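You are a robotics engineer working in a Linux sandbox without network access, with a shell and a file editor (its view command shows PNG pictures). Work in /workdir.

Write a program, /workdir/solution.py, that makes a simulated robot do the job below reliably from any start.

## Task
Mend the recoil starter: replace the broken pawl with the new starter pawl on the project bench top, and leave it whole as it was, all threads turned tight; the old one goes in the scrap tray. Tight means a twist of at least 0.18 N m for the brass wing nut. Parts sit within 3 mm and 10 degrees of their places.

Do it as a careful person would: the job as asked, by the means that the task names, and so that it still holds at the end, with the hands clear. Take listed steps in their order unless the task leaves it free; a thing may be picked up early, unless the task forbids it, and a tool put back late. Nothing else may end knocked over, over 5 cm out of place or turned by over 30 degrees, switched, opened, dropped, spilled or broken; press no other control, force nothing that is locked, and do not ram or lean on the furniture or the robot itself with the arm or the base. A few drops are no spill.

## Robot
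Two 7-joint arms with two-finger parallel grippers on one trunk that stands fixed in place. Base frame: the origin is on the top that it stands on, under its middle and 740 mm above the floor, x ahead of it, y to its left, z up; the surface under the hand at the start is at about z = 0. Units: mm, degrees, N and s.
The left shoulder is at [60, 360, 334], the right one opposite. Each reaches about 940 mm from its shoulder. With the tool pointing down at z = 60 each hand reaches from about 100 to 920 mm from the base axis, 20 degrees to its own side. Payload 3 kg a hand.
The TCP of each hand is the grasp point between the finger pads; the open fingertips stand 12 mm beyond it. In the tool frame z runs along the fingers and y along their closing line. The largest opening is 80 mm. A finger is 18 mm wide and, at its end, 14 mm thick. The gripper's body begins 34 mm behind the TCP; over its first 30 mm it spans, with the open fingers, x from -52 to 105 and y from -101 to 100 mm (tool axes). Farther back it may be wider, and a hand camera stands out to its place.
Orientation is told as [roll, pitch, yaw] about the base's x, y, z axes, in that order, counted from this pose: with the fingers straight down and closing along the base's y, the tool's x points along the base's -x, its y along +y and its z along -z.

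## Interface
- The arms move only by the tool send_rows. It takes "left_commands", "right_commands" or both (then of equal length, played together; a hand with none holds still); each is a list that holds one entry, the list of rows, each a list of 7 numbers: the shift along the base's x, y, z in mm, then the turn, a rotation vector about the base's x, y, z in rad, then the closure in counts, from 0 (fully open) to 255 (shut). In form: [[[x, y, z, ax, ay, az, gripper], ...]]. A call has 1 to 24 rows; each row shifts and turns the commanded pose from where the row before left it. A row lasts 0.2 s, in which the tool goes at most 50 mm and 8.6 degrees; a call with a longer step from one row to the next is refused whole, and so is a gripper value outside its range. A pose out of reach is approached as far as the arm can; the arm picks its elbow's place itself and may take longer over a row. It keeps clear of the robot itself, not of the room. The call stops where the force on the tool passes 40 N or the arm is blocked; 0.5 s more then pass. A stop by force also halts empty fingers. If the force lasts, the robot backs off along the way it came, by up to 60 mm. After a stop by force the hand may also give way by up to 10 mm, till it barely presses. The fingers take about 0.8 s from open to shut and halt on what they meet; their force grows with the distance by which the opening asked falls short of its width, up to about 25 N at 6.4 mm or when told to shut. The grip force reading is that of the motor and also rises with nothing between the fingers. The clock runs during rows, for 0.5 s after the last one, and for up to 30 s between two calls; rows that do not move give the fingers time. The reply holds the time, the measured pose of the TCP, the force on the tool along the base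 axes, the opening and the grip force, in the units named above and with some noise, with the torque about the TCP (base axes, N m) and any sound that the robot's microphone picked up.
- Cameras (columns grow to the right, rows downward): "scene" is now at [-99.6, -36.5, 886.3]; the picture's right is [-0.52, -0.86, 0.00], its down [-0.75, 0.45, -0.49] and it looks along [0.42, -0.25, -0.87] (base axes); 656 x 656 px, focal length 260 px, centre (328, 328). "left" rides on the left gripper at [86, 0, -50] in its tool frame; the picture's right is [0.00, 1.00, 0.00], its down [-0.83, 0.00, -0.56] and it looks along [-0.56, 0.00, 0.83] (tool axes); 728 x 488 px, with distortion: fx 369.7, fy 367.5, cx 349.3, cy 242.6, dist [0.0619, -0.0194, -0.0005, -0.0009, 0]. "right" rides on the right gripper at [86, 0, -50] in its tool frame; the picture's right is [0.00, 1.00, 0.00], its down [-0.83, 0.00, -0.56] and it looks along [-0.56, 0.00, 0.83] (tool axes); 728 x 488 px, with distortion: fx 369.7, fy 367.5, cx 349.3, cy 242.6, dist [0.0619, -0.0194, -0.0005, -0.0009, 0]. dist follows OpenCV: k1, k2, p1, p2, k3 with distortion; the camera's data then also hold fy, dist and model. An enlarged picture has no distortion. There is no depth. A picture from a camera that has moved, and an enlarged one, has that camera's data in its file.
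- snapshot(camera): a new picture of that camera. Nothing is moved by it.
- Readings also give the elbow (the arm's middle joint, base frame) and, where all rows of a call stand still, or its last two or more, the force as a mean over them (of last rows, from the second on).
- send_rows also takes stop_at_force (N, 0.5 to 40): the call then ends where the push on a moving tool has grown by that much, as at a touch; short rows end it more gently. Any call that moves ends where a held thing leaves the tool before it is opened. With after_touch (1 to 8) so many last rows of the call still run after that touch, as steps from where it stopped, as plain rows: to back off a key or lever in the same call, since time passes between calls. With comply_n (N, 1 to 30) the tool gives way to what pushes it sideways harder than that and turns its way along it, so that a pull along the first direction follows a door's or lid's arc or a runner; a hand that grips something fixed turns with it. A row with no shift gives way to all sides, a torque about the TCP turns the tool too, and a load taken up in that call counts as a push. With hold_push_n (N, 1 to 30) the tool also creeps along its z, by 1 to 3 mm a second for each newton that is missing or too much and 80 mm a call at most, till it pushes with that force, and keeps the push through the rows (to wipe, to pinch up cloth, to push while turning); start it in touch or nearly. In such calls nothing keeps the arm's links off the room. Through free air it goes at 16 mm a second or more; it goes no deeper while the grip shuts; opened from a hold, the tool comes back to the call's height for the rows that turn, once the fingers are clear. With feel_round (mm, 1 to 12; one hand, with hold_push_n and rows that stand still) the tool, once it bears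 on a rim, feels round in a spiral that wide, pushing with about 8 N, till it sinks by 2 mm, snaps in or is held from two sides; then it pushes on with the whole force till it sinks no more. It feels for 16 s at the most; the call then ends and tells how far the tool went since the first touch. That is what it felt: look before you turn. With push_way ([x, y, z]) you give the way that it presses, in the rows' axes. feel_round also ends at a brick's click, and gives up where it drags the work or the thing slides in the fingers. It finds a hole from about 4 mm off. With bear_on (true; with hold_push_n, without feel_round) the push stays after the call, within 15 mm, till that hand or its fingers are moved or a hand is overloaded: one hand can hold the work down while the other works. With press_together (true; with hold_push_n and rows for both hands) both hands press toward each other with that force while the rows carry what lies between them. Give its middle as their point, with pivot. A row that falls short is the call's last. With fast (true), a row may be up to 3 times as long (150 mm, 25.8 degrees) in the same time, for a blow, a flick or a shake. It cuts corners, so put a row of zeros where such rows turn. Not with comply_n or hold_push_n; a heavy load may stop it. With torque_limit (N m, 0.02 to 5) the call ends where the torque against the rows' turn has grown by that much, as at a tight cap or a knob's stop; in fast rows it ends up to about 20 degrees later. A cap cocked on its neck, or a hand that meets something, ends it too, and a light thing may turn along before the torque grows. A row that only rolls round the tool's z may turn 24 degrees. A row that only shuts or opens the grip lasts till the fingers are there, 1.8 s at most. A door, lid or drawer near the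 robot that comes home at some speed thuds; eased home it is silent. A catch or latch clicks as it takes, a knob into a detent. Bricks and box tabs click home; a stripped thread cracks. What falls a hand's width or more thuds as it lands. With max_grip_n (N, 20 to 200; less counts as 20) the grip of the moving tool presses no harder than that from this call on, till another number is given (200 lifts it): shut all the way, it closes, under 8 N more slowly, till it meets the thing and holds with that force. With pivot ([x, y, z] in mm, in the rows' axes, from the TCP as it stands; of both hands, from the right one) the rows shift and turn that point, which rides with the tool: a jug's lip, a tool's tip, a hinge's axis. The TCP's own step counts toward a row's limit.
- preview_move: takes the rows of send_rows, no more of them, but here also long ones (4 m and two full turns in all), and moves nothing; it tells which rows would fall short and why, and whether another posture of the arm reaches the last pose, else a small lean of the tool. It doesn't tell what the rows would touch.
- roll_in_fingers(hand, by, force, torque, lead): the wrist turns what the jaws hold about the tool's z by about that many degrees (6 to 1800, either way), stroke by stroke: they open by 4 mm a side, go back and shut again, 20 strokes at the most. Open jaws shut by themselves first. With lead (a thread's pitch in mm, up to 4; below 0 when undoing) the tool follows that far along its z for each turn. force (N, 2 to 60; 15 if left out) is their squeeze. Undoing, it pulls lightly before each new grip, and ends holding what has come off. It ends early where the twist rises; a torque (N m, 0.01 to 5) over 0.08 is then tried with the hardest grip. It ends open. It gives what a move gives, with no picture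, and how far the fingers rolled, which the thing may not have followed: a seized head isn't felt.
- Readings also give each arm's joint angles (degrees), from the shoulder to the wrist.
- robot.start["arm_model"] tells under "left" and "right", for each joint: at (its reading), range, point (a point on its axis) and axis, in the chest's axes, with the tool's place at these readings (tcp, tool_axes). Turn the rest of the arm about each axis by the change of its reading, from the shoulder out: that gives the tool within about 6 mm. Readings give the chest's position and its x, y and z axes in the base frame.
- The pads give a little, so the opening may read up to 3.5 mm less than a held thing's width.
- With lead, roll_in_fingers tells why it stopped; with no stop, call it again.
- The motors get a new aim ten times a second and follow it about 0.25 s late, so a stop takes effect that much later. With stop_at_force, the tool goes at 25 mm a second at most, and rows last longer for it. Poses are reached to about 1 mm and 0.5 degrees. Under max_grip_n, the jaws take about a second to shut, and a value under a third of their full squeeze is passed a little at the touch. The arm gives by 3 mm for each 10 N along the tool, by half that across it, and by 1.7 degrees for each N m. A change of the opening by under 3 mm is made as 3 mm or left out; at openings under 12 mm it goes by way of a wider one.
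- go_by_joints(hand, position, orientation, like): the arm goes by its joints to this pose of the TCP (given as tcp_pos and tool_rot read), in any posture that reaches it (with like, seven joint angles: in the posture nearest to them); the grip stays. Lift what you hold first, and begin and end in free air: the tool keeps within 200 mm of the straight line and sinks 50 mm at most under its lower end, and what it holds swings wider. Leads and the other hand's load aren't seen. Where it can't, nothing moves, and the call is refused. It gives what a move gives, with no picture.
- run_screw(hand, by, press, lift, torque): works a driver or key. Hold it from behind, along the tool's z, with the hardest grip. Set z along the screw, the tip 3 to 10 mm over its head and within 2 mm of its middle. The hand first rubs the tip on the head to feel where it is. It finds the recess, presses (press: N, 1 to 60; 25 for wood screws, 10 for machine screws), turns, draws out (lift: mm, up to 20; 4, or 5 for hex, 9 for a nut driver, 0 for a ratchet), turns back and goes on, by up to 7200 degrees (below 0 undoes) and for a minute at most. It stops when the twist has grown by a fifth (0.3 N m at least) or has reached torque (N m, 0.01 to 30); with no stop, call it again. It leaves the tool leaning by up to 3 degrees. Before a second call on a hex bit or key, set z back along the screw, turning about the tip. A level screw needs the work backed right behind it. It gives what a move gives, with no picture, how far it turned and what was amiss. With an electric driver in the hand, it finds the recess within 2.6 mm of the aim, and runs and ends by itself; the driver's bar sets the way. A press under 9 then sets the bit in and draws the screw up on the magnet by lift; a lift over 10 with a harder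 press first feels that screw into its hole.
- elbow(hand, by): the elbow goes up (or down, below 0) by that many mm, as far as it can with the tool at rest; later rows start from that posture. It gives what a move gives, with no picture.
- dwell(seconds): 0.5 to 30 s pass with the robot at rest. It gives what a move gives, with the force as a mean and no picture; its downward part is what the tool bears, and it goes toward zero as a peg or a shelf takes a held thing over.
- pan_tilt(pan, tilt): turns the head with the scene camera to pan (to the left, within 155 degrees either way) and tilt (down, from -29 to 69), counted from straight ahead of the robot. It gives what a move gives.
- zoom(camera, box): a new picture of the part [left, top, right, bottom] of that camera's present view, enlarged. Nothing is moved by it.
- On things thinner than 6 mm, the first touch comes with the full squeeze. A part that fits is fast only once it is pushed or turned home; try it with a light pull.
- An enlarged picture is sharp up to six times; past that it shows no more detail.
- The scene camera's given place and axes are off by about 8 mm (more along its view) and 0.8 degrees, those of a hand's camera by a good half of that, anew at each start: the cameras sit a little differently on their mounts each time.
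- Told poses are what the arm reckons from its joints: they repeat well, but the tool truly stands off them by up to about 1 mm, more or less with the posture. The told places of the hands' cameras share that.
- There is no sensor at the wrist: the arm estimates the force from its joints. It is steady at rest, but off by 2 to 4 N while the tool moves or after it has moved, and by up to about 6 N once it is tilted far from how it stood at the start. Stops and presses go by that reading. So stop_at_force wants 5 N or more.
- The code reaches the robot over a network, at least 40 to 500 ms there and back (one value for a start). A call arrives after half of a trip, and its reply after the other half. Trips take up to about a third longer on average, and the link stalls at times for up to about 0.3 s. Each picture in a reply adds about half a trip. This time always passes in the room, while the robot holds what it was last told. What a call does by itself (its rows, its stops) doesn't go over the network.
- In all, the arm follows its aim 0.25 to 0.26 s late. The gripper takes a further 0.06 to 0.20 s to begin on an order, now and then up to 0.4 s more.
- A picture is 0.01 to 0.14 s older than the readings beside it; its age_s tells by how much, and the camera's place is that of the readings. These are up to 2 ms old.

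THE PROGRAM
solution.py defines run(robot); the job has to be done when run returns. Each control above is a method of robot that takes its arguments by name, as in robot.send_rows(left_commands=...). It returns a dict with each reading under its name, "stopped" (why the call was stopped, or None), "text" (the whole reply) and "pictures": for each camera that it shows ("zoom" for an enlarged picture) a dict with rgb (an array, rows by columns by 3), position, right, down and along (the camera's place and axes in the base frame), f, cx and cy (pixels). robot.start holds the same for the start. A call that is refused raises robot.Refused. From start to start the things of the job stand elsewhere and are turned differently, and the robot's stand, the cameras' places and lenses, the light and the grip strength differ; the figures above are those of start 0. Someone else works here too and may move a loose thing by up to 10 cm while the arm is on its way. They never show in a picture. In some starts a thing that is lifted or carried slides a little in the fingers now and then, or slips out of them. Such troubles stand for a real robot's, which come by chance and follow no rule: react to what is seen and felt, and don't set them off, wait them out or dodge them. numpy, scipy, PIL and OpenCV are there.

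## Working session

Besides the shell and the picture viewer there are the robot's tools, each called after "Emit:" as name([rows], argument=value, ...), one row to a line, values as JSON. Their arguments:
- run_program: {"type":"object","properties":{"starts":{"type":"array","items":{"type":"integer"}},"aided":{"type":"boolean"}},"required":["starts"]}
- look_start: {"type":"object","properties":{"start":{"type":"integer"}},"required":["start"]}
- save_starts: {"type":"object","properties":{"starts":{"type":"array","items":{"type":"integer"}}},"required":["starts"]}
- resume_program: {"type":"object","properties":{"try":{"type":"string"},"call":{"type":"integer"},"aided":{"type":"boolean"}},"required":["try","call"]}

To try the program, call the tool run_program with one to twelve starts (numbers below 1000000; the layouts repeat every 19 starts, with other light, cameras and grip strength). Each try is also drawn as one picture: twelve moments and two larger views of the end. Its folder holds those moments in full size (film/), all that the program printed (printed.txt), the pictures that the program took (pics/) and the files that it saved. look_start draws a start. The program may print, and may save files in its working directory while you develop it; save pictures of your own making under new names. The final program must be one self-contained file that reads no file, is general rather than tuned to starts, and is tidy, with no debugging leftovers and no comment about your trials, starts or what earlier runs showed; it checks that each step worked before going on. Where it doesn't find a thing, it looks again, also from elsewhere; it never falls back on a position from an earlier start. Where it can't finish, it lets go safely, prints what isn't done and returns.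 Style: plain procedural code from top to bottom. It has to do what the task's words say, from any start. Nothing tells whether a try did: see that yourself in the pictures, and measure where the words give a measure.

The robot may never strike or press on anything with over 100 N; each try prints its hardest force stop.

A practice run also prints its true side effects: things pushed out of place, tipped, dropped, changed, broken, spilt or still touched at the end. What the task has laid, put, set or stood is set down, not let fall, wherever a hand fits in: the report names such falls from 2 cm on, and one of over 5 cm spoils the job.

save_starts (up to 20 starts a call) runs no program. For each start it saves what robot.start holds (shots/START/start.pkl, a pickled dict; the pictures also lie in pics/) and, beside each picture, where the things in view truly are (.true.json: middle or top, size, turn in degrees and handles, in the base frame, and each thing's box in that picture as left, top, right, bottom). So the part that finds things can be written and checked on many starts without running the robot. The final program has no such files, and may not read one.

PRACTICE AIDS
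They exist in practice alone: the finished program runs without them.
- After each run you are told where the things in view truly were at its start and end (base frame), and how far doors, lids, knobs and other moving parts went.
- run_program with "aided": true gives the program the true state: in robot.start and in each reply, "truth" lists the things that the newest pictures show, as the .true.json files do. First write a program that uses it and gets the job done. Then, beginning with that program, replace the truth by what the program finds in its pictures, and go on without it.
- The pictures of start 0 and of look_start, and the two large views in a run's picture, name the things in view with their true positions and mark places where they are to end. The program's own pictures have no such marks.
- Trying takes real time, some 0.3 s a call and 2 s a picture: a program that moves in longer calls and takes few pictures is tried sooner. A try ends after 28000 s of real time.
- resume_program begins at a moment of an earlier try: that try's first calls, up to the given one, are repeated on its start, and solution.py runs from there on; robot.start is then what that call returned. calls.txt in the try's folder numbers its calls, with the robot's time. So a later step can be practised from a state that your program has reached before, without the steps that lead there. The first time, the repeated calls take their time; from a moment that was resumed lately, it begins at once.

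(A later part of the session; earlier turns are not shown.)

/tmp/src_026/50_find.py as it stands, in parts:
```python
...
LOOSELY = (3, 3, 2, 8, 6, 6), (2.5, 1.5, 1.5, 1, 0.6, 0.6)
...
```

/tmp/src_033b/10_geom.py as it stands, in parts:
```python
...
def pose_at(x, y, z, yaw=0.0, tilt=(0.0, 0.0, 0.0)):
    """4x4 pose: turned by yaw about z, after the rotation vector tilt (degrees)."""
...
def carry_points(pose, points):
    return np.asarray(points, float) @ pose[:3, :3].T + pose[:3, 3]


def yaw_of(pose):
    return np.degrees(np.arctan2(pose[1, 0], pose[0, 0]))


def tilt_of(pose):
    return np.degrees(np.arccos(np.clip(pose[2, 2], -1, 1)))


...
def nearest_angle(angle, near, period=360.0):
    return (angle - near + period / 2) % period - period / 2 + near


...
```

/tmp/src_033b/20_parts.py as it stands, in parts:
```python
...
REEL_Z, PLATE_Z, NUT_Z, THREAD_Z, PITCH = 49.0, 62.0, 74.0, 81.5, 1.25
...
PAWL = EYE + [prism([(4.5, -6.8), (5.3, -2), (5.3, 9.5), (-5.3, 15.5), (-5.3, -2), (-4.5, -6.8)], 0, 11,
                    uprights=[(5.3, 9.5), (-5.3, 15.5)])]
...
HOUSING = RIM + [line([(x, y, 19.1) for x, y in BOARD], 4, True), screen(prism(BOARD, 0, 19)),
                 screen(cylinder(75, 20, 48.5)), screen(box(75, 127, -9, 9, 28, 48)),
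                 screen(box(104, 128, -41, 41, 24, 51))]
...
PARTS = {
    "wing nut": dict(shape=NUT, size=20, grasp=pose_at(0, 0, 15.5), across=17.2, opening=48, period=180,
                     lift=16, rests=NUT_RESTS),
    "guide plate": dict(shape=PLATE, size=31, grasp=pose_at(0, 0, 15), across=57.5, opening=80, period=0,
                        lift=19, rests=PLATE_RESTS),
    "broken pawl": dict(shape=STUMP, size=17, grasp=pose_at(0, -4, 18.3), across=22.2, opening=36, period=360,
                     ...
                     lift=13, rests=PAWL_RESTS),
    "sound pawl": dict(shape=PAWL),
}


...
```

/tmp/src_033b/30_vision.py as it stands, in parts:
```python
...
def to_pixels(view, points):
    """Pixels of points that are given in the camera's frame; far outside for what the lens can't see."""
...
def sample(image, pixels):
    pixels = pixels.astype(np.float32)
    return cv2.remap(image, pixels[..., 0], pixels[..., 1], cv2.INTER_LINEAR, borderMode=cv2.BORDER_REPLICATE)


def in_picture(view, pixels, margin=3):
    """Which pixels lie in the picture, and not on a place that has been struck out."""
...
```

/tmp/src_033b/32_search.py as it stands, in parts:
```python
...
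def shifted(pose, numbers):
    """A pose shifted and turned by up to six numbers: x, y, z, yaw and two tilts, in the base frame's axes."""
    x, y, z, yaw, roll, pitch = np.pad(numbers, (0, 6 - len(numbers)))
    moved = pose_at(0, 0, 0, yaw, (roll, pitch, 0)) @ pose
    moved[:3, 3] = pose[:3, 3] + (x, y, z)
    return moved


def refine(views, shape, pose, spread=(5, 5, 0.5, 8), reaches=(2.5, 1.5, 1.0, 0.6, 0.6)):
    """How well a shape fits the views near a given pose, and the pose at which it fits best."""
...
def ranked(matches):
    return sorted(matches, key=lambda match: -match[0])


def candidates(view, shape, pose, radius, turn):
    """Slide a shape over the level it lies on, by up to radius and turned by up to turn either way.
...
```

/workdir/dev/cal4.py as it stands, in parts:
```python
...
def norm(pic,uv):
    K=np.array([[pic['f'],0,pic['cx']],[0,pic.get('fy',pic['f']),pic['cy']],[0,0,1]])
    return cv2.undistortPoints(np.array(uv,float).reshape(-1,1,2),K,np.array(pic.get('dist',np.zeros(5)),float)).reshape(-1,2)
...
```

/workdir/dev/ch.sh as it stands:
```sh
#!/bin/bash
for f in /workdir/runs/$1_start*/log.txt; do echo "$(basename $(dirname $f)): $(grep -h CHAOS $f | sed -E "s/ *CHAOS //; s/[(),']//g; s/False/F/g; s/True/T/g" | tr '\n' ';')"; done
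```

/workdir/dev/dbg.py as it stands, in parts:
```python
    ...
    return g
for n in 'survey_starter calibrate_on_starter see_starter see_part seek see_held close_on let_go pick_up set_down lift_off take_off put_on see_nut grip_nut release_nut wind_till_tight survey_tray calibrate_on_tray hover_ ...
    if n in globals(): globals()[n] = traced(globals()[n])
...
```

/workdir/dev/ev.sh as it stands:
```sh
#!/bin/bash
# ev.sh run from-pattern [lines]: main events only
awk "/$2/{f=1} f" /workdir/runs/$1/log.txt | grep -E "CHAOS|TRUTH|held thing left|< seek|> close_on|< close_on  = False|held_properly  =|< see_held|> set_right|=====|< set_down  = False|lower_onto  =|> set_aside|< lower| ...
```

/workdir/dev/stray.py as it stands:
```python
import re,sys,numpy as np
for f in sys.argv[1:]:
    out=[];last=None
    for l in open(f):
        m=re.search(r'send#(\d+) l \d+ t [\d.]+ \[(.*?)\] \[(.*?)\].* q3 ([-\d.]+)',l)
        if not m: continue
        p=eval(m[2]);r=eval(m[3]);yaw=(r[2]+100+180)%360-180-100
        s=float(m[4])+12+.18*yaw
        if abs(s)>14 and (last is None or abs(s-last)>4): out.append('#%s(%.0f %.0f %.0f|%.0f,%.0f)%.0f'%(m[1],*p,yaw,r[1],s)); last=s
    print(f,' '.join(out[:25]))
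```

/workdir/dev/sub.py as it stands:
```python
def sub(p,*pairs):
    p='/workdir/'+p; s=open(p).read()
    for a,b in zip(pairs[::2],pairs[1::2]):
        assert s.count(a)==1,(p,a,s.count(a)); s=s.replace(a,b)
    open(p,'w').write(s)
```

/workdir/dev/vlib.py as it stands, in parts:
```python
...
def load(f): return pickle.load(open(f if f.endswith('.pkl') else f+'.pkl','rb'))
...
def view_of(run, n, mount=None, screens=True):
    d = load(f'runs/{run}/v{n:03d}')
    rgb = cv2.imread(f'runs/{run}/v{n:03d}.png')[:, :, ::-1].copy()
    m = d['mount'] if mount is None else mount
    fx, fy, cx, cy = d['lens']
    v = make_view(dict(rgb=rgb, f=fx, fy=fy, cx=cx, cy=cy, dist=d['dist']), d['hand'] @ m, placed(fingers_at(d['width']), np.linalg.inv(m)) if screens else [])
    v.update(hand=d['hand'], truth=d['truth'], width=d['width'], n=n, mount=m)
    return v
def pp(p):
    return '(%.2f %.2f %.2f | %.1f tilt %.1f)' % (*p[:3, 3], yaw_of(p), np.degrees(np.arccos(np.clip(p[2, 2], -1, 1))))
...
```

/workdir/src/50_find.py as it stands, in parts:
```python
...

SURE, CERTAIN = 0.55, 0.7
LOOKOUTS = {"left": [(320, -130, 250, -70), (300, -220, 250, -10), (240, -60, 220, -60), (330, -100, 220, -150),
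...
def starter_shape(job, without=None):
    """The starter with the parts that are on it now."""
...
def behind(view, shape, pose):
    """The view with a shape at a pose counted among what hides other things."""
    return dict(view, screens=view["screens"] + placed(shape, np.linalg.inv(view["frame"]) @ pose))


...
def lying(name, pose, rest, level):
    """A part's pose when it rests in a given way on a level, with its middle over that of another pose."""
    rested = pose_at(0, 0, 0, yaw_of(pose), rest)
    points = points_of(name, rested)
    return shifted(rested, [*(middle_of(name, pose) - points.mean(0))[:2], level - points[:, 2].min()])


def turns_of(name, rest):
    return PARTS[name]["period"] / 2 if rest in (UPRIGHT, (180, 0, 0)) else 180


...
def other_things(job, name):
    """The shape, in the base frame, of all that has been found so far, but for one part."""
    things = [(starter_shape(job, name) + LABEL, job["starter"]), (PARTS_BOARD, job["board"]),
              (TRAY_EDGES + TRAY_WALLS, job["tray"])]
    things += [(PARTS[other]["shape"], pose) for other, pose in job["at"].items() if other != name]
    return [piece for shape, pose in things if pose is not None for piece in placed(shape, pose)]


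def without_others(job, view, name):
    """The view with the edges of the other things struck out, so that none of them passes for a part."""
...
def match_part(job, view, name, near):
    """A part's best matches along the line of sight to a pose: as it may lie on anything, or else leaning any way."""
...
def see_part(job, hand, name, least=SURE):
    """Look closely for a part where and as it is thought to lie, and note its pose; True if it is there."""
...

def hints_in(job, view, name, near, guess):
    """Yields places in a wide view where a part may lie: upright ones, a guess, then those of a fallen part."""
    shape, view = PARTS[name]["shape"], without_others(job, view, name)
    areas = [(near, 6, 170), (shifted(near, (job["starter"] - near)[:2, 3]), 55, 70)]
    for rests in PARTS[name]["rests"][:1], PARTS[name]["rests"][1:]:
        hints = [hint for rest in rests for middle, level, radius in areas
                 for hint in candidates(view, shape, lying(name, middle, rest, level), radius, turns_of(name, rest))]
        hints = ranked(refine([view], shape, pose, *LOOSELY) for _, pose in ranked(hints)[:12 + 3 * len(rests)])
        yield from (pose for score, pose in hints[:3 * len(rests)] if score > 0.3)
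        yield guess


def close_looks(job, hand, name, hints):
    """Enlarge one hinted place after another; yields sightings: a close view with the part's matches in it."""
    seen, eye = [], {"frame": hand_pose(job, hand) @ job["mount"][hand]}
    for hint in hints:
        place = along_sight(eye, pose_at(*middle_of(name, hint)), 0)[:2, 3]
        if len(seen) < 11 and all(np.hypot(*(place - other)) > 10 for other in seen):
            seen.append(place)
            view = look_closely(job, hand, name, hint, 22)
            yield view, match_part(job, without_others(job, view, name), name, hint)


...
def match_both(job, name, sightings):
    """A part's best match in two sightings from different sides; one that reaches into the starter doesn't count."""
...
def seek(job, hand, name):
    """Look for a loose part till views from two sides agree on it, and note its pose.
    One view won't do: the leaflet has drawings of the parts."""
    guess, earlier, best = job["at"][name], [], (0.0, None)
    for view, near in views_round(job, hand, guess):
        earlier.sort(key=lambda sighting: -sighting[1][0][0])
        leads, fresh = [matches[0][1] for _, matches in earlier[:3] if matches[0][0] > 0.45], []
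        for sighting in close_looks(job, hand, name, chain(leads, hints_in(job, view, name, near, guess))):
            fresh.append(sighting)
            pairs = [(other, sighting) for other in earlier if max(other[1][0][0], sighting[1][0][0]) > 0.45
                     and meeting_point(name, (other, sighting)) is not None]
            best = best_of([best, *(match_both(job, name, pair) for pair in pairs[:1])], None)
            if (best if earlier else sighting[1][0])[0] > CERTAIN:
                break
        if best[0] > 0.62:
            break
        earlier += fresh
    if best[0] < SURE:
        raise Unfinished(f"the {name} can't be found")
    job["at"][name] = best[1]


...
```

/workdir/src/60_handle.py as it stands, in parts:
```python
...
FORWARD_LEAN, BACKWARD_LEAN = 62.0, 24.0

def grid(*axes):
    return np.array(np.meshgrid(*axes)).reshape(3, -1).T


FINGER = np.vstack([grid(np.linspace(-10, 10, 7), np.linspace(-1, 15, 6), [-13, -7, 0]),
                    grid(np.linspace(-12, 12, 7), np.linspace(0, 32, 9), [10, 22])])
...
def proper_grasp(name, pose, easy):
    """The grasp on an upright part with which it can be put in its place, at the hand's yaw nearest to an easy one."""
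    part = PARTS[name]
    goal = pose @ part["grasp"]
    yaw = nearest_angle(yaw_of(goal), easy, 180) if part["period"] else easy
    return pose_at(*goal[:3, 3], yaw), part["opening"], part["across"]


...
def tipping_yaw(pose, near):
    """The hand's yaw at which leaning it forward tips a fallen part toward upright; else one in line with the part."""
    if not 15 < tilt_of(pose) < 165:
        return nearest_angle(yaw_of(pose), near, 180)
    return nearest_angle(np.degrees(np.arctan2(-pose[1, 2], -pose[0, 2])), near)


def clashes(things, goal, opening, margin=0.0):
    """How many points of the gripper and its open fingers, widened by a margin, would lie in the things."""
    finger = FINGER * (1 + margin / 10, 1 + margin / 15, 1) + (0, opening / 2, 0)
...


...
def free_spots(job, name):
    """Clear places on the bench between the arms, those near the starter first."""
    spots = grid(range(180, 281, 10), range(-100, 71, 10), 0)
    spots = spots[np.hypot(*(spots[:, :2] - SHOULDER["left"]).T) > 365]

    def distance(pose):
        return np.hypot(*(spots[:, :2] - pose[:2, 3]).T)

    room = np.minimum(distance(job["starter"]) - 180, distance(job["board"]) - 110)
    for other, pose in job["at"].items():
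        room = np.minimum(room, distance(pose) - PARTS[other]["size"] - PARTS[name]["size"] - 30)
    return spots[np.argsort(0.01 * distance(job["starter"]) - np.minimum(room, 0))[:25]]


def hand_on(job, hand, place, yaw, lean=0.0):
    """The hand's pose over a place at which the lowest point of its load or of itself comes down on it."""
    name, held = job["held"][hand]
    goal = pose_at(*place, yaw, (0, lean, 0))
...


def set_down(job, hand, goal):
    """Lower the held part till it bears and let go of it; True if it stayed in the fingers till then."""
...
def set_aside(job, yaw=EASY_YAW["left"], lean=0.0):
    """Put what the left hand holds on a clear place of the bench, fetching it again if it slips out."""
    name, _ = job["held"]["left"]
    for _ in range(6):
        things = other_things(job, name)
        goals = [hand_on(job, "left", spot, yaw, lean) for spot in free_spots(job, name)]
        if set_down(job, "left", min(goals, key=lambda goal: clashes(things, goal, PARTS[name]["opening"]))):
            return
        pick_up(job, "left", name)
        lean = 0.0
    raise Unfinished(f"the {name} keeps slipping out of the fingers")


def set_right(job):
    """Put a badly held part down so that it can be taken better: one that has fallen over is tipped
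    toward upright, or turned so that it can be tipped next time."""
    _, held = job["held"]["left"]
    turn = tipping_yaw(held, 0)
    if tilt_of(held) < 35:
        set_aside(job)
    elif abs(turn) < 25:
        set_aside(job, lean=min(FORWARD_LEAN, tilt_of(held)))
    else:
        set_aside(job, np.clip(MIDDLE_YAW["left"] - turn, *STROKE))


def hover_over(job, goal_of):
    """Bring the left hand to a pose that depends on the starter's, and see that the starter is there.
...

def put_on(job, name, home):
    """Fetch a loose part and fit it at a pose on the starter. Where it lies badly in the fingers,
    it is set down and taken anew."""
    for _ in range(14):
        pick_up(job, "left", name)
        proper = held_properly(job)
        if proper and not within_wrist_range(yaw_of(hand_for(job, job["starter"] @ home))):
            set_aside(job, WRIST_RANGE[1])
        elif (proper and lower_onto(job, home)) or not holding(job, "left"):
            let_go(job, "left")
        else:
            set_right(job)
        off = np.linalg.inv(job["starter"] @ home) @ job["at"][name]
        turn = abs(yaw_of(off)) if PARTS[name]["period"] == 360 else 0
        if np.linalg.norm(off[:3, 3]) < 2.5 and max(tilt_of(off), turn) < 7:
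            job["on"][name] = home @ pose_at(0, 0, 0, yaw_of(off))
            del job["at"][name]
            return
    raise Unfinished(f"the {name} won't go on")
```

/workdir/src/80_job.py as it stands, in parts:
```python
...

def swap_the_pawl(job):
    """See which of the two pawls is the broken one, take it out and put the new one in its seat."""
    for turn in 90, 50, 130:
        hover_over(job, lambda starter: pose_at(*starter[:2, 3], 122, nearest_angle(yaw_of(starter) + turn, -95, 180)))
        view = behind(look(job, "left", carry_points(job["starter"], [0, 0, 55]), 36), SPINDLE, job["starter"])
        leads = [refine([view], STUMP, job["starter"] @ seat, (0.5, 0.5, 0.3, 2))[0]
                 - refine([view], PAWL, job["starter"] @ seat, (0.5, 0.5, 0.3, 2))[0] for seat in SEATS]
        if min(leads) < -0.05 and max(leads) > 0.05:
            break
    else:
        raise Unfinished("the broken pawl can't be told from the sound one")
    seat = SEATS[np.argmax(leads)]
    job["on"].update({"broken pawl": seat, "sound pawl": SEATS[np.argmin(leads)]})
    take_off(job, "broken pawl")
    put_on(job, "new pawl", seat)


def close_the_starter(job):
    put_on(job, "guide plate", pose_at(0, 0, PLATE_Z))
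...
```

```bash
cd /workdir && python - <<'P'
exec(open('dev/sub.py').read())
sub('src/50_find.py',
'''def hints_in(job, view, name, near, guess):
    """Yields places in a wide view where a part may lie: upright ones, a guess, then those of a fallen part."""
    shape, view = PARTS[name]["shape"], without_others(job, view, name)
    areas = [(near, 6, 170), (shifted(near, (job["starter"] - near)[:2, 3]), 55, 70)]
    for rests in PARTS[name]["rests"][:1], PARTS[name]["rests"][1:]:
        hints = [hint for rest in rests for middle, level, radius in areas
                 for hint in candidates(view, shape, lying(name, middle, rest, level), radius, turns_of(name, rest))]
        hints = ranked(refine([view], shape, pose, *LOOSELY) for _, pose in ranked(hints)[:12 + 3 * len(rests)])
        yield from (pose for score, pose in hints[:3 * len(rests)] if score > 0.3)
        yield guess
''','''def light_spots(job, view, name):
    """The lightest places on the dark reel that no known part accounts for."""
    back, green = np.linalg.inv(view["frame"]) @ job["starter"], view["tone"][..., 1].copy()
    for piece in starter_shape(job, name)[len(HOUSING):]:
        cv2.fillConvexPoly(green, cv2.convexHull(to_pixels(view, carry_points(back, piece["points"])).astype("i4")), 0)
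    spots = grid(range(-70, 71), range(-70, 71), REEL_Z)
    pixels = to_pixels(view, carry_points(back, spots + (0, 0, 5))).reshape(141, 141, 2)
    green, spots = sample(green, pixels), spots.reshape(141, 141, 3)
    free = (green > 3) & (np.hypot(spots[..., 0], spots[..., 1]) < 70) & in_picture(view, pixels)
    light = cv2.GaussianBlur(np.clip(green - np.median(green), 0, 0.6) * free, (0, 0), 5)
    peaks = (light == cv2.dilate(light, np.ones((21, 21)))) & (light > 0.12)
    return [job["starter"] @ pose_at(*spot) for spot in spots[peaks][np.argsort(-light[peaks])[:3]]]


def hints_in(job, view, name, near, guess):
    """Yields places in a wide view where a part may lie, the likeliest first."""
    shape, rest_of_view = PARTS[name]["shape"], without_others(job, view, name)
    areas = [(near, 6, 170), (shifted(near, (job["starter"] - near)[:2, 3]), 55, 70)]

    def outlines(rests):
        hints = [hint for rest in rests for middle, level, radius in areas for hint
                 in candidates(rest_of_view, shape, lying(name, middle, rest, level), radius, turns_of(name, rest))]
        hints = [refine([rest_of_view], shape, pose, *LOOSELY) for _, pose in ranked(hints)[:12 + 3 * len(rests)]]
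        return [pose for score, pose in ranked(hints)[:3 * len(rests)] if score > 0.3]

    yield from outlines(PARTS[name]["rests"][:1])
    yield guess
    yield from light_spots(job, view, name)
    yield from outlines(PARTS[name]["rests"][1:])
''', 'len(seen) < 11', 'len(seen) < 13')
sub('src/60_handle.py','''def grid(*axes):
    return np.array(np.meshgrid(*axes)).reshape(3, -1).T


''','')
sub('src/10_geom.py','''def yaw_of(pose):''','''def grid(*axes):
    return np.array(np.meshgrid(*axes)).reshape(3, -1).T


def yaw_of(pose):''')
P
sed -n 1,12p src/60_handle.py; cat > dev/q16.py <<'P'
exec(open('dev/vlib.py').read())
import time
run='037_start18'; name='broken pawl'
def job_of(n):
    job=load(f"runs/{run}/state_open_the_starter"); job.update(load(f"runs/{run}/v{n:03d}")['job']); return job
job=job_of(58); S=[]
for w,z in (58,59),(61,63):
    H=light_spots(job,view_of(run,w),name); print([pp(h) for h in H])
    v=behind(view_of(run,z),starter_shape(job),job['starter'])
    for vv in without_others(job,v,name),v:
        m=match_part(job,vv,name,H[0]); print([(round(s,2),pp(p)) for s,p in m[:2]])
    S.append((v,match_part(job,without_others(job,v,name),name,H[0])))
s,p=match_both(job,name,S); print(s,pp(p))
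P
python dev/q16.py
```

```text
# ---------------------------------------------------------------- taking and placing parts
# A grasp is the hand's pose, the opening on the way there, and the width at which the jaws meet the part.

EASY_YAW = {"left": -85.0, "right": 25.0}
WRIST_RANGE, STROKE = (-205.0, 15.0), (-200.0, -20.0)
FORWARD_LEAN, BACKWARD_LEAN = 62.0, 24.0


FINGER = np.vstack([grid(np.linspace(-10, 10, 7), np.linspace(-1, 15, 6), [-13, -7, 0]),
                    grid(np.linspace(-12, 12, 7), np.linspace(0, 32, 9), [10, 22])])
GRIPPER = np.vstack([grid(np.linspace(-34, 34, 11), np.linspace(-102, 102, 31), 33),
                     grid(np.linspace(-106, 54, 24), np.linspace(-45, 45, 14), 33),
['(315.81 -340.34 48.97 | -31.8 tilt 0.0)', '(338.02 -298.81 48.97 | -31.8 tilt 0.0)', '(322.81 -283.50 48.97 | -31.8 tilt 0.0)']
[(np.float64(0.44), '(313.93 -338.57 56.57 | -169.4 tilt 30.5)'), (np.float64(0.38), '(310.56 -329.56 62.00 | -166.3 tilt 0.0)')]
[(np.float64(0.67), '(315.40 -334.73 55.74 | -152.6 tilt 25.1)'), (np.float64(0.6), '(315.99 -336.00 55.26 | -150.6 tilt 30.0)')]
['(311.12 -332.72 48.97 | -31.8 tilt 0.0)']
[(np.float64(0.51), '(316.04 -337.63 53.77 | -178.7 tilt 60.0)'), (np.float64(0.48), '(315.81 -337.67 53.66 | 177.9 tilt 58.7)')]
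[(np.float64(0.69), '(314.53 -335.42 51.84 | -155.2 tilt 26.8)'), (np.float64(0.68), '(316.61 -335.68 55.72 | -154.3 tilt 26.3)')]
0.7188230636385093 (315.81 -335.62 54.20 | -154.7 tilt 24.5)
```

```bash
cd /workdir && python - <<'P'
exec(open('dev/sub.py').read())
sub('src/20_parts.py','''    "sound pawl": dict(shape=PAWL),
}
''','''}
PARTS["sound pawl"] = PARTS["new pawl"]
''')
sub('src/50_find.py','matches[0][0] > 0.45]','matches[0][0] > LIKELY]','sighting[1][0][0]) > 0.45','sighting[1][0][0]) > LIKELY',
 'SURE, CERTAIN = 0.55, 0.7','LIKELY, SURE, CERTAIN = 0.4, 0.55, 0.7')
sub('src/60_handle.py','''FORWARD_LEAN, BACKWARD_LEAN = 62.0, 24.0


''','''FORWARD_LEAN, BACKWARD_LEAN = 62.0, 24.0
''',
'''    """Clear places on the bench between the arms, those near the starter first."""''',
'''    """Clear places on the bench between the arms, those near the starter first; the new pawl has its board, too."""''',
'''    return spots[np.argsort(0.01 * distance(job["starter"]) - np.minimum(room, 0))[:25]]
''','''    own = [carry_points(job["board"], [0, 0, 12])] if name == "new pawl" else []
    return [*own, *spots[np.argsort(0.01 * distance(job["starter"]) - np.minimum(room, 0))[:25]]]
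''',
'''    name, _ = job["held"]["left"]
    for _ in range(6):
        things = other_things(job, name)
        goals = [hand_on(job, "left", spot, yaw, lean) for spot in free_spots(job, name)]
        if set_down(job, "left", min(goals, key=lambda goal: clashes(things, goal, PARTS[name]["opening"]))):
            return
''','''    name, _ = job["held"]["left"]

    def hindrance(goal):
        again, opening, _ = proper_grasp(name, goal @ job["held"]["left"][1], yaw)
        return clashes(things, goal, opening) + clashes(things, again, opening)

    for _ in range(6):
        things = other_things(job, name)
        goals = [hand_on(job, "left", spot, yaw, lean) for spot in free_spots(job, name)]
        if set_down(job, "left", min(goals, key=hindrance)):
            return
''',
'''    """Put a badly held part down so that it can be taken better: one that has fallen over is tipped
    toward upright, or turned so that it can be tipped next time."""
    _, held = job["held"]["left"]
    turn = tipping_yaw(held, 0)
    if tilt_of(held) < 35:
        set_aside(job)
    elif abs(turn) < 25:
        set_aside(job, lean=min(FORWARD_LEAN, tilt_of(held)))
''','''    """Put a badly held part down so that it can be taken better. One that is overturned is tipped onto its side,
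    and one on its side toward upright; or it is turned so that it can be tipped next time."""
    _, held = job["held"]["left"]
    tilt, turn = tilt_of(held), tipping_yaw(held, 0)
    if tilt < 35:
        set_aside(job)
    elif abs(turn) < 25:
        set_aside(job, lean=min(FORWARD_LEAN, tilt - 85 if tilt > 115 else tilt))
''',
'''def put_on(job, name, home):''','''def gone_home(job, name, home):
    """Whether a part that has just been seen sits at a pose on the starter; if so, it is noted as fitted."""
    off = np.linalg.inv(job["starter"] @ home) @ job["at"][name]
    turn = abs(yaw_of(off)) if PARTS[name]["period"] == 360 else 0
    if np.linalg.norm(off[:3, 3]) < 2.5 and max(tilt_of(off), turn) < 7:
        job["on"][name] = home @ pose_at(0, 0, 0, yaw_of(off))
        del job["at"][name]
    return name in job["on"]


def put_on(job, name, home):''',
'''        off = np.linalg.inv(job["starter"] @ home) @ job["at"][name]
        turn = abs(yaw_of(off)) if PARTS[name]["period"] == 360 else 0
        if np.linalg.norm(off[:3, 3]) < 2.5 and max(tilt_of(off), turn) < 7:
            job["on"][name] = home @ pose_at(0, 0, 0, yaw_of(off))
            del job["at"][name]
            return
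''','''        if gone_home(job, name, home):
            return
''')
sub('src/80_job.py','''def swap_the_pawl(job):''','''def hover_over_pawls(job, turn=90):
    hover_over(job, lambda starter: pose_at(*starter[:2, 3], 122, nearest_angle(yaw_of(starter) + turn, -95, 180)))


def keep_seated(job, name):
    """See that a pawl still sits in its seat, and put it back if it has been knocked out."""
    hover_over_pawls(job)
    seat = job["on"].pop(name)
    job["at"][name] = job["starter"] @ seat
    if not see_part(job, "left", name):
        seek(job, "left", name)
    if not gone_home(job, name, seat):
        put_on(job, name, seat)


def swap_the_pawl(job):''',
'''        hover_over(job, lambda starter: pose_at(*starter[:2, 3], 122, nearest_angle(yaw_of(starter) + turn, -95, 180)))
        view''','''        hover_over_pawls(job, turn)
        view''',
'''    put_on(job, "new pawl", seat)
''','''    put_on(job, "new pawl", seat)
    keep_seated(job, "sound pawl")
    keep_seated(job, "new pawl")
''')
P
sed -i "s/slide_starter_clear'.split/slide_starter_clear keep_seated gone_home'.split/" dev/dbg.py; awk 'length>120' src/*.py; dev/mk.sh dev/dbg.py dev/chaos.py
```

```text
(no output)
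```

Emit:
run_program(starts=[9,15,18,3,6,8,11,12], aided=true)

```text
start 9: the program ran to its end; ended at 1008 s after 513 calls; force stops 0; side effects: none; picture: runs/038_start9/film.png
truly, at the start (base frame, mm): recoil starter middle [319.0, -314.0, 44.0], turned -52.0 degrees; starter pawl middle [286.0, -273.0, 55.0], turned 128.0 degrees; guide plate middle [305.0, -297.0, 68.0], turned -52.0 degrees; starter pawl middle [214.0, -134.0, 18.0], turned -38.0 degrees; brass wing nut middle [305.0, -297.0, 83.0], turned -52.0 degrees; broken pawl middle [321.0, -324.0, 55.0], turned -52.0 degrees; scrap tray inside top [501.0, -452.0, 4.0], turned -54.0 degrees; leaflet middle [602.0, -121.0, 133.0], turned -52.0 degrees; scrap tray middle [501.0, -452.0, 15.0], turned -54.0 degrees; parts board middle [210.0, -138.0, 6.0], turned -38.0 degrees
truly, at the end (base frame, mm): recoil starter middle [318.0, -314.0, 44.0], turned -52.0 degrees; starter pawl middle [285.0, -272.0, 55.0], turned 128.0 degrees; guide plate middle [305.0, -297.0, 68.0], turned -162.0 degrees; brass wing nut middle [304.0, -296.0, 83.0], turned 137.0 degrees; broken pawl middle [502.0, -452.0, 10.0], turned -90.0 degrees; scrap tray inside top [501.0, -452.0, 4.0], turned -54.0 degrees; scrap tray middle [501.0, -452.0, 15.0], turned -54.0 degrees; leaflet middle [602.0, -121.0, 133.0], turned -52.0 degrees
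The wing nut is tight, at about 0.42 N m.
Done: the new pawl is in, the starter is closed and the broken pawl lies in the scrap tray.

start 15: the program ran to its end; ended at 1484 s after 634 calls; force stops 0; side effects: none; picture: runs/038_start15/film.png
truly, at the start (base frame, mm): recoil starter middle [276.0, -317.0, 44.0], turned -62.0 degrees; starter pawl middle [252.0, -270.0, 55.0], turned 118.0 degrees; guide plate middle [266.0, -297.0, 68.0], turned -62.0 degrees; starter pawl middle [184.0, -107.0, 18.0], turned -50.0 degrees; brass wing nut middle [266.0, -297.0, 83.0], turned -62.0 degrees; scrap tray inside top [516.0, -435.0, 4.0], turned -58.0 degrees; scrap tray middle [516.0, -435.0, 15.0], turned -58.0 degrees; leaflet middle [648.0, -140.0, 133.0], turned -35.0 degrees; parts board middle [179.0, -111.0, 6.0], turned -50.0 degrees
truly, at the end (base frame, mm): recoil starter middle [284.0, -313.0, 44.0], turned -62.0 degrees; starter pawl middle [260.0, -266.0, 55.0], turned 118.0 degrees; guide plate middle [274.0, -294.0, 68.0], turned -150.0 degrees; brass wing nut middle [274.0, -293.0, 83.0], turned -53.0 degrees; broken pawl middle [512.0, -435.0, 10.0], turned -90.0 degrees; scrap tray inside top [516.0, -435.0, 4.0], turned -58.0 degrees; scrap tray middle [516.0, -435.0, 15.0], turned -58.0 degrees; leaflet middle [648.0, -140.0, 133.0], turned -35.0 degrees
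The wing nut is tight, at about 0.46 N m.
Done: the new pawl is in, the starter is closed and the broken pawl lies in the scrap tray.

start 18: the program ran to its end; ended at 1871 s after 758 calls; force stops 0; side effects: pressed on beam with the arm or base; picture: runs/038_start18/film.png
truly, at the start (base frame, mm): recoil starter middle [285.0, -326.0, 44.0], turned -34.0 degrees; guide plate middle [267.0, -314.0, 68.0], turned -34.0 degrees; scrap tray inside top [476.0, -466.0, 4.0], turned -39.0 degrees; leaflet middle [668.0, -167.0, 133.0], turned -56.0 degrees; scrap tray middle [476.0, -466.0, 15.0], turned -39.0 degrees
truly, at the end (base frame, mm): recoil starter middle [299.0, -324.0, 44.0], turned -32.0 degrees; guide plate middle [219.0, -40.0, 6.0], turned -31.0 degrees; starter pawl middle [143.0, -128.0, 17.0], turned 5.0 degrees; scrap tray inside top [476.0, -466.0, 4.0], turned -39.0 degrees; parts board middle [142.0, -122.0, 6.0], turned -53.0 degrees; blue painting t-shirt middle [-181.0, 71.0, 44.0], its own corners (two of the hem, then the upper outer ends) [[-253.0, 132.0, 3.0], [-160.0, 77.0, 2.0], [-329.0, 37.0, 12.0], [-187.0, 162.0, 1.0]], the middle of its top edge [-125.0, -29.0, 4.0], 12% lying open
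Stopped, as the new pawl won't go on. Not done: swap the pawl, close the starter, scrap the broken pawl.

start 3: the program ran to its end; ended at 1484 s after 645 calls; force stops 0; side effects: none; picture: runs/038_start3/film.png
truly, at the start (base frame, mm): recoil starter middle [295.0, -317.0, 44.0], turned -68.0 degrees; starter pawl middle [275.0, -268.0, 55.0], turned 112.0 degrees; guide plate middle [287.0, -297.0, 68.0], turned -68.0 degrees; starter pawl middle [146.0, -118.0, 18.0], turned -43.0 degrees; brass wing nut middle [287.0, -297.0, 83.0], turned -68.0 degrees; scrap tray inside top [516.0, -455.0, 4.0], turned -41.0 degrees; leaflet middle [694.0, -171.0, 133.0], turned -40.0 degrees; scrap tray middle [516.0, -455.0, 15.0], turned -41.0 degrees
truly, at the end (base frame, mm): recoil starter middle [295.0, -317.0, 44.0], turned -68.0 degrees; starter pawl middle [275.0, -268.0, 55.0], turned 114.0 degrees; guide plate middle [287.0, -297.0, 68.0], turned -69.0 degrees; brass wing nut middle [287.0, -297.0, 83.0], turned -71.0 degrees; broken pawl middle [514.0, -455.0, 10.0], turned -90.0 degrees; scrap tray inside top [516.0, -455.0, 4.0], turned -41.0 degrees; scrap tray middle [516.0, -455.0, 15.0], turned -41.0 degrees; leaflet middle [694.0, -171.0, 133.0], turned -40.0 degrees
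The wing nut is tight, at about 0.44 N m.
Done: the new pawl is in, the starter is closed and the broken pawl lies in the scrap tray.

start 6: the program ran to its end; ended at 1741 s after 817 calls; force stops 0; side effects: none; picture: runs/038_start6/film.png
truly, at the start (base frame, mm): recoil starter middle [386.0, -236.0, 44.0], turned -47.0 degrees; starter pawl middle [350.0, -197.0, 55.0], turned 133.0 degrees; guide plate middle [371.0, -220.0, 68.0], turned -47.0 degrees; starter pawl middle [183.0, -133.0, 18.0], turned -51.0 degrees; brass wing nut middle [371.0, -220.0, 83.0], turned -47.0 degrees; broken pawl middle [390.0, -245.0, 55.0], turned -47.0 degrees; scrap tray inside top [493.0, -468.0, 4.0], turned -60.0 degrees; leaflet middle [613.0, -133.0, 133.0], turned -50.0 degrees; scrap tray middle [493.0, -468.0, 15.0], turned -60.0 degrees
truly, at the end (base frame, mm): recoil starter middle [385.0, -236.0, 44.0], turned -47.0 degrees; starter pawl middle [349.0, -197.0, 55.0], turned 134.0 degrees; guide plate middle [370.0, -220.0, 68.0], turned 161.0 degrees; brass wing nut middle [370.0, -220.0, 83.0], turned 131.0 degrees; broken pawl middle [492.0, -468.0, 10.0], turned -90.0 degrees; scrap tray inside top [493.0, -468.0, 4.0], turned -60.0 degrees; scrap tray middle [493.0, -468.0, 15.0], turned -60.0 degrees; leaflet middle [613.0, -133.0, 133.0], turned -50.0 degrees
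The wing nut is tight, at about 0.54 N m.
Done: the new pawl is in, the starter is closed and the broken pawl lies in the scrap tray.

start 8: the program ran to its end; ended at 1624 s after 692 calls; force stops 0; side effects: none; picture: runs/038_start8/film.png
truly, at the start (base frame, mm): recoil starter middle [383.0, -215.0, 44.0], turned -28.0 degrees; starter pawl middle [336.0, -190.0, 55.0], turned 152.0 degrees; guide plate middle [363.0, -205.0, 68.0], turned -28.0 degrees; starter pawl middle [174.0, -113.0, 18.0], turned -36.0 degrees; brass wing nut middle [363.0, -205.0, 83.0], turned -28.0 degrees; broken pawl middle [389.0, -223.0, 55.0], turned -28.0 degrees; scrap tray inside top [492.0, -447.0, 4.0], turned -35.0 degrees; scrap tray middle [492.0, -447.0, 15.0], turned -35.0 degrees; leaflet middle [636.0, -121.0, 133.0], turned -42.0 degrees; parts board middle [171.0, -118.0, 6.0], turned -36.0 degrees
truly, at the end (base frame, mm): recoil starter middle [383.0, -215.0, 44.0], turned -28.0 degrees; guide plate middle [281.0, 32.0, 6.0], turned -40.0 degrees; starter pawl middle [231.0, 21.0, 6.0], turned -166.0 degrees; brass wing nut middle [271.0, -51.0, 9.0], turned -85.0 degrees; broken pawl middle [232.0, 1.0, 6.0], turned -171.0 degrees; scrap tray inside top [492.0, -447.0, 4.0], turned -35.0 degrees; parts board middle [171.0, -118.0, 6.0], turned -36.0 degrees; leaflet middle [636.0, -121.0, 133.0], turned -42.0 degrees
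Stopped, as the new pawl can't be picked up. Not done: swap the pawl, close the starter, scrap the broken pawl.

start 11: the program ran to its end; ended at 1354 s after 632 calls; force stops 1, the hardest at 40 N; side effects: none; picture: runs/038_start11/film.png
truly, at the start (base frame, mm): recoil starter middle [420.0, -196.0, 44.0], turned -51.0 degrees; starter pawl middle [386.0, -155.0, 55.0], turned 129.0 degrees; guide plate middle [406.0, -179.0, 68.0], turned -51.0 degrees; starter pawl middle [148.0, -121.0, 18.0], turned -51.0 degrees; brass wing nut middle [406.0, -179.0, 83.0], turned -51.0 degrees; broken pawl middle [422.0, -205.0, 55.0], turned -51.0 degrees; scrap tray inside top [506.0, -456.0, 4.0], turned -70.0 degrees; leaflet middle [636.0, -113.0, 133.0], turned -45.0 degrees; scrap tray middle [506.0, -456.0, 15.0], turned -70.0 degrees
truly, at the end (base frame, mm): recoil starter middle [419.0, -196.0, 44.0], turned -51.0 degrees; starter pawl middle [386.0, -156.0, 55.0], turned 131.0 degrees; guide plate middle [406.0, -180.0, 68.0], turned -21.0 degrees; starter pawl middle [425.0, -203.0, 55.0], turned -52.0 degrees; brass wing nut middle [406.0, -179.0, 83.0], turned 140.0 degrees; broken pawl middle [506.0, -456.0, 9.0], turned -112.0 degrees; scrap tray inside top [507.0, -456.0, 4.0], turned -70.0 degrees; scrap tray middle [507.0, -456.0, 15.0], turned -70.0 degrees; leaflet middle [636.0, -113.0, 133.0], turned -45.0 degrees
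The wing nut is tight, at about 0.37 N m.
Done: the new pawl is in, the starter is closed and the broken pawl lies in the scrap tray.

start 12: the program ran to its end; ended at 1767 s after 733 calls; force stops 0; side effects: none; picture: runs/038_start12/film.png
truly, at the start (base frame, mm): recoil starter middle [367.0, -232.0, 44.0], turned -48.0 degrees; starter pawl middle [332.0, -192.0, 55.0], turned 132.0 degrees; guide plate middle [353.0, -215.0, 68.0], turned -48.0 degrees; starter pawl middle [141.0, -123.0, 18.0], turned -61.0 degrees; brass wing nut middle [353.0, -215.0, 83.0], turned -48.0 degrees; broken pawl middle [370.0, -241.0, 55.0], turned -48.0 degrees; scrap tray inside top [496.0, -465.0, 4.0], turned -28.0 degrees; scrap tray middle [496.0, -465.0, 15.0], turned -28.0 degrees; leaflet middle [654.0, -137.0, 133.0], turned -38.0 degrees; parts board middle [136.0, -126.0, 6.0], turned -61.0 degrees
truly, at the end (base frame, mm): recoil starter middle [367.0, -231.0, 44.0], turned -48.0 degrees; starter pawl middle [332.0, -191.0, 55.0], turned 132.0 degrees; guide plate middle [352.0, -215.0, 68.0], turned -48.0 degrees; brass wing nut middle [352.0, -215.0, 83.0], turned 142.0 degrees; broken pawl middle [495.0, -465.0, 10.0], turned -90.0 degrees; scrap tray inside top [496.0, -465.0, 4.0], turned -28.0 degrees; scrap tray middle [496.0, -465.0, 15.0], turned -28.0 degrees; leaflet middle [654.0, -137.0, 133.0], turned -38.0 degrees
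The wing nut is tight, at about 0.42 N m.
Done: the new pawl is in, the starter is closed and the broken pawl lies in the scrap tray.
```

```bash
cd /workdir; dev/ch.sh 038; dev/ev.sh 038_start18 "> put_on new pawl" 400 | grep -v -E "match_both|see_part|< lower|set_aside|held_properly|TRUTH" | head -40; grep -n "!!" runs/038_start18/log.txt | grep -v "as much as was asked" | sed -E 's/ +/ /g' | cut -c1-260 | head; python dev/stray.py runs/038_start18/log.txt
```

```text
038_start11: wing nut F F r 64;broken pawl F F r 157;new pawl T F r 107;guide plate T F r 66;wing nut T F r 99;broken pawl F T r 148;
038_start12: guide plate F F r 37;new pawl T F r 74;wing nut T F r 131;
038_start15: wing nut F F r 51;guide plate F F r 142;new pawl T F r 159;guide plate T F r 98;wing nut T F r 127;
038_start18: wing nut F F r 135;new pawl T F r 10;
038_start3: wing nut F F r 52;new pawl T F r 60;wing nut T F r 104;
038_start6: guide plate F F r 159;new pawl T F r 11;guide plate T F r 94;wing nut T F r 138;
038_start8: guide plate F F r 107;broken pawl F F r 45;new pawl T F r 147;
038_start9: wing nut F F r 128;new pawl T F r 57;guide plate T F r 169;
> close_on new pawl (146.3 -118.6 12.6|-52.4 t0.6) [(145.2 -117 27.6|-40.7 t0) 44 30.80]
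< see_held = True (2.5 -0.2 -15.9|-12.2 t1.2)
CHAOS ('new pawl' True False) r 10
< seek = None (275.4 -277.3 54.5|-131.3 t90)
> close_on new pawl (275.5 -277.2 54.6|-131.2 t90) [(283.1 -276.7 62.9|-130 t0) 22.00 11.00]
< see_held = False 
> set_right 
< seek = None (234.6 23.5 6|-41.5 t91.4)
> close_on new pawl (234.6 23.8 5.8|-40.3 t91.4) [(238.1 35.2 13.5|-108 t0) 42.27 31.27]
< see_held = True (13.1 -0.2 -8.1|65.2 t90.8)
> set_right 
send#290 l 10 [221.1 7.2 54.9] [-0.2 -0.1 -103.8] row 3 (left hand): the held thing the tool
< seek = None (231.9 9.3 5.8|128 t89.7)
< set_down = False 
> close_on new pawl (232 9.7 5.9|128 t89.7) [(226.6 8.9 14.3|-73.7 t0) 22.05 11.05]
< seek = None (236.1 28.5 6.2|-158.8 t89.8)
> close_on new pawl (235.7 28.1 6.1|-160.8 t89.8) [(235.8 28.2 14.4|3.2 t0) 41.99 30.99]
< see_held = True (1.5 -0.3 -10.5|11.9 t91)
> set_right 
send#344 l 57 [141.6 -120 64.3] [0.8 -0.4 -85.5] row 14 (left hand): the held thing the tool
< seek = None (143.5 -131 23.7|47.5 t178.5)
< set_down = False 
> close_on new pawl (144.4 -130.4 23.9|46.4 t178.5) [(144 -130.5 26.4|-133.6 t0) 42.25 31.25]
< seek = None (240.3 38.7 10.8|95.8 t178.3)
> close_on new pawl (240.5 38.8 10.7|95.8 t178.3) [(240.6 38.3 13.3|-84.2 t0) 42.08 31.08]
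< see_held = True (0.2 0.7 -1.9|177 t173.4)
> set_right 
send#396 l 10 [140.5 -121.9 116.2] [0.1 0 -85.3] row 10 (left hand): the held thing the tool
< seek = None (50.6 -106.7 5.7|-177.3 t89.5)
< set_down = False 
> close_on new pawl (50.4 -106.6 5.7|-177 t89.5) [(48.5 -111.8 13.9|168 t0) 22.09 11.09]
< seek = None (225 30.9 6.2|-103.5 t90.8)
> close_on new pawl (225.5 30.6 5.8|-102.1 t90.8) [(237.3 32.1 13.8|-173.1 t0) 42.17 31.17]
< see_held = True (12.8 -0.1 -10.2|54.6 t91)
> set_right 
send#448 l 17 [180.6 -60.2 81.5] [0 0.2 -119.9] row 10 (left hand): the held thing the tool
< seek = None (159 -37.9 6.2|-12.9 t89.9)
< set_down = False 
> close_on new pawl (159.8 -37.3 5.9|-12 t89.9) [(168.7 -33.3 14.2|-166.6 t0) 30.30 19.30]
< close_on = False 
346: send#112 l 18 t 263.0 [281.6, -311.5, 107.7] [-0.2, -0.2, -19.9] F [0.2, 0.8, 0.1] Tz 0.03 w 0.0 q3 -17.2 el [104.8, 83.6, 503.0] !! stopped in row 11 (left hand): the held thing left the tool; the commanded pose is now the measured one
752: send#290 l 10 t 749.3 [221.1, 7.2, 54.9] [-0.2, -0.1, -103.8] F [0.7, 0.5, 0.6] Tz 0.0 w 0.0 q3 6.0 el [132.2, 228.8, 625.1] !! stopped in row 3 (left hand): the held thing left the tool; the commanded pose is now the measured one
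863: send#341 l 10 t 865.4 [140.3, -120.6, 116.8] [0.6, -0.3, -85.6] F [0.4, -0.4, -0.8] Tz 0.12 w 29.9 q3 77.7 el [325.9, 272.9, 503.2] !! the left forearm leant on something, up to 79 N / stopped in row 1 (left hand): the arm was blocked (forearm on somethin
865: send#342 l 60 t 868.0 [141.6, -120.0, 112.8] [0.8, -0.4, -85.5] F [-0.6, -0.5, -0.4] Tz 0.14 w 29.9 q3 74.7 el [308.9, 267.0, 523.9] !! the left forearm leant on something, up to 47 N / stopped in row 6 (left hand): the arm was blocked (forearm on somethi
867: send#344 l 57 t 876.8 [141.6, -120.0, 64.3] [0.8, -0.4, -85.5] F [0.6, -0.4, 0.3] Tz 0.22 w 0.0 q3 66.3 el [314.1, 243.9, 503.1] !! stopped in row 14 (left hand): the held thing left the tool; the commanded pose is now the measured one
979: send#396 l 10 t 988.1 [140.5, -121.9, 116.2] [0.1, 0.0, -85.3] F [0.0, -0.9, 0.0] Tz 0.0 w 0.0 q3 10.9 el [99.1, 215.9, 624.0] !! stopped in row 10 (left hand): the held thing left the tool; the commanded pose is now the measured one
1092: send#448 l 17 t 1103.1 [180.6, -60.2, 81.5] [0.0, 0.2, -119.9] F [1.3, 1.6, -0.9] Tz 0.09 w 4.7 q3 -4.7 el [93.9, 216.0, 625.0] !! stopped in row 10 (left hand): the held thing left the tool; the commanded pose is now the measured one
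1313: send#552 l 10 t 1329.7 [139.6, -119.3, 116.5] [0.6, -0.4, -85.5] F [0.2, 0.3, 0.5] Tz 0.22 w 29.9 q3 75.6 el [310.2, 268.9, 524.1] !! the left forearm leant on something, up to 77 N / stopped in row 1 (left hand): the arm was blocked (forearm on somethin
1314: send#555 l 60 t 1343.8 [139.4, -120.1, 39.0] [0.7, -0.5, -85.6] F [1.1, -0.2, 1.1] Tz 0.38 w 29.9 q3 62.8 el [320.1, 233.0, 486.2] !! the left forearm leant on something, up to 18 N
1318: send#556 l 1 t 1344.9 [138.7, -119.6, 38.7] [0.6, -0.5, -85.7] F [1.5, 0.2, 0.7] Tz 0.34 w 43.9 q3 62.8 el [320.1, 233.0, 486.2] !! the left forearm leant on something, up to 14 N
runs/038_start18/log.txt #12(350 -120 324|0,0)23 #14(320 -130 250|-70,-0)15 #169(300 -166 190|-185,0)-22 #173(282 -181 56|-130,0)-17 #267(226 42 191|-65,0)-42 #275(254 23 211|-185,0)-38 #277(254 22 190|-185,0)-19 #298(238 -7 190|-185,0)-24 #323(255 28 191|-185,0)-37 #326(255 28 190|-185,0)-20 #331(237 27 54|5,0)18 #335(235 29 16|4,0)14 #340(142 -123 116|-85,0)26 #341(140 -121 117|-86,-0)74 #344(142 -120 64|-86,-0)63 #346(142 -120 100|-86,0)69 #348(133 -102 190|-65,0)90 #351(133 -104 190|-65,-0)15 #380(260 38 190|-185,0)-44 #383(259 38 190|-185,0)-24 #409(48 -112 54|-192,-0)24 #414(48 -112 15|-192,0)17 #423(230 31 50|-85,0)21 #425(216 49 189|-65,-0)42 #432(246 31 190|-185,-0)-42
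```

```bash
cd /workdir && dev/ev.sh 038_start8 "> put_on new pawl" 400 | grep -v -E "match_both|see_part|set_aside|held_properly" | head -40;  grep -n -B3 "!!" runs/038_start11/log.txt | grep -v "as much as was asked" | grep -B3 "!!" | sed -E 's/ +/ /g' | cut -c1-240 | head -12
```

```text
> close_on new pawl (174.2 -112.8 12|-34.8 t0.8) [(172.7 -111.6 27|-23.1 t0) 44 30.80]
< lower 26.99 = 0.01 
TRUTH starter pawl [174 -113 32] -36 0
< see_held = True (2.4 0.1 -15.8|-11.5 t1.6)
CHAOS ('new pawl' True False) r 147
TRUTH starter pawl [336 -190 55] 152 0
TRUTH starter pawl [246 -150 5] -8 90
< lower_onto = False 
< seek = None (245.3 -155.2 4.7|-11.1 t90)
> close_on new pawl (245.6 -154.9 4.9|-11.1 t90) [(241 -148.7 13.3|-18.2 t0) 24.88 13.88]
< lower 13.32 = -0.92 
TRUTH starter pawl [245 -151 5] -18 90
TRUTH starter pawl [336 -190 55] 152 0
TRUTH starter pawl [245 -150 5] -26 90
TRUTH starter pawl [245 -150 5] -18 90
TRUTH starter pawl [336 -190 55] 152 0
< close_on = False 
< seek = None (243.4 -155.6 5.2|-40.6 t91.5)
> close_on new pawl (244 -155.7 5.3|-41.1 t91.5) [(240.6 -148.9 14.2|-17.5 t0) 22.28 11.28]
< lower 14.24 = 1.66 
TRUTH starter pawl [245 -151 5] -28 90
TRUTH starter pawl [245 -150 19] -29 90
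< see_held = False 
> set_right 
TRUTH starter pawl [336 -190 55] 152 0
TRUTH starter pawl [184 9 18] -34 90
TRUTH starter pawl [185 8 6] -33 90
TRUTH starter pawl [336 -190 55] 152 0
< lower 13.59 = 2.31 
TRUTH starter pawl [185 8 5] -20 90
< seek = None (183 2.7 5.1|-41.8 t90.4)
< seek = None (182.7 2.5 5.7|-118.5 t94)
TRUTH broken pawl [235 4 6] -171 0
> close_on new pawl (182.7 2.5 5.7|-118.5 t94) [(185.3 7.4 13.2|-20.2 t0) 22.72 11.72]
< lower 13.16 = -0.46 
TRUTH starter pawl [185 8 19] -19 90
< see_held = True (-1.1 -5.4 -7.1|9.7 t89.8)
> set_right 
TRUTH starter pawl [179 10 17] -4 90
TRUTH starter pawl [180 10 5] -4 90
1607- TRUTH broken pawl [506.0, -456.0, 9.0] -115.0 90
1608- < lower right 15.08 = 1.92 
1609- > let_go right
1610: send#617 r 1 t 1305.5 [507.3, -454.6, 17.0] [-0.1, -0.1, 0.3] F [0.0, 0.6, 0.3] Tz -0.07 w 31.1 q3 -1.8 el [267.8, -397.0, 583.1] !! stopped in row 1 (right hand): the force on the tool passed its limit at 40 N (the readings are from 
```

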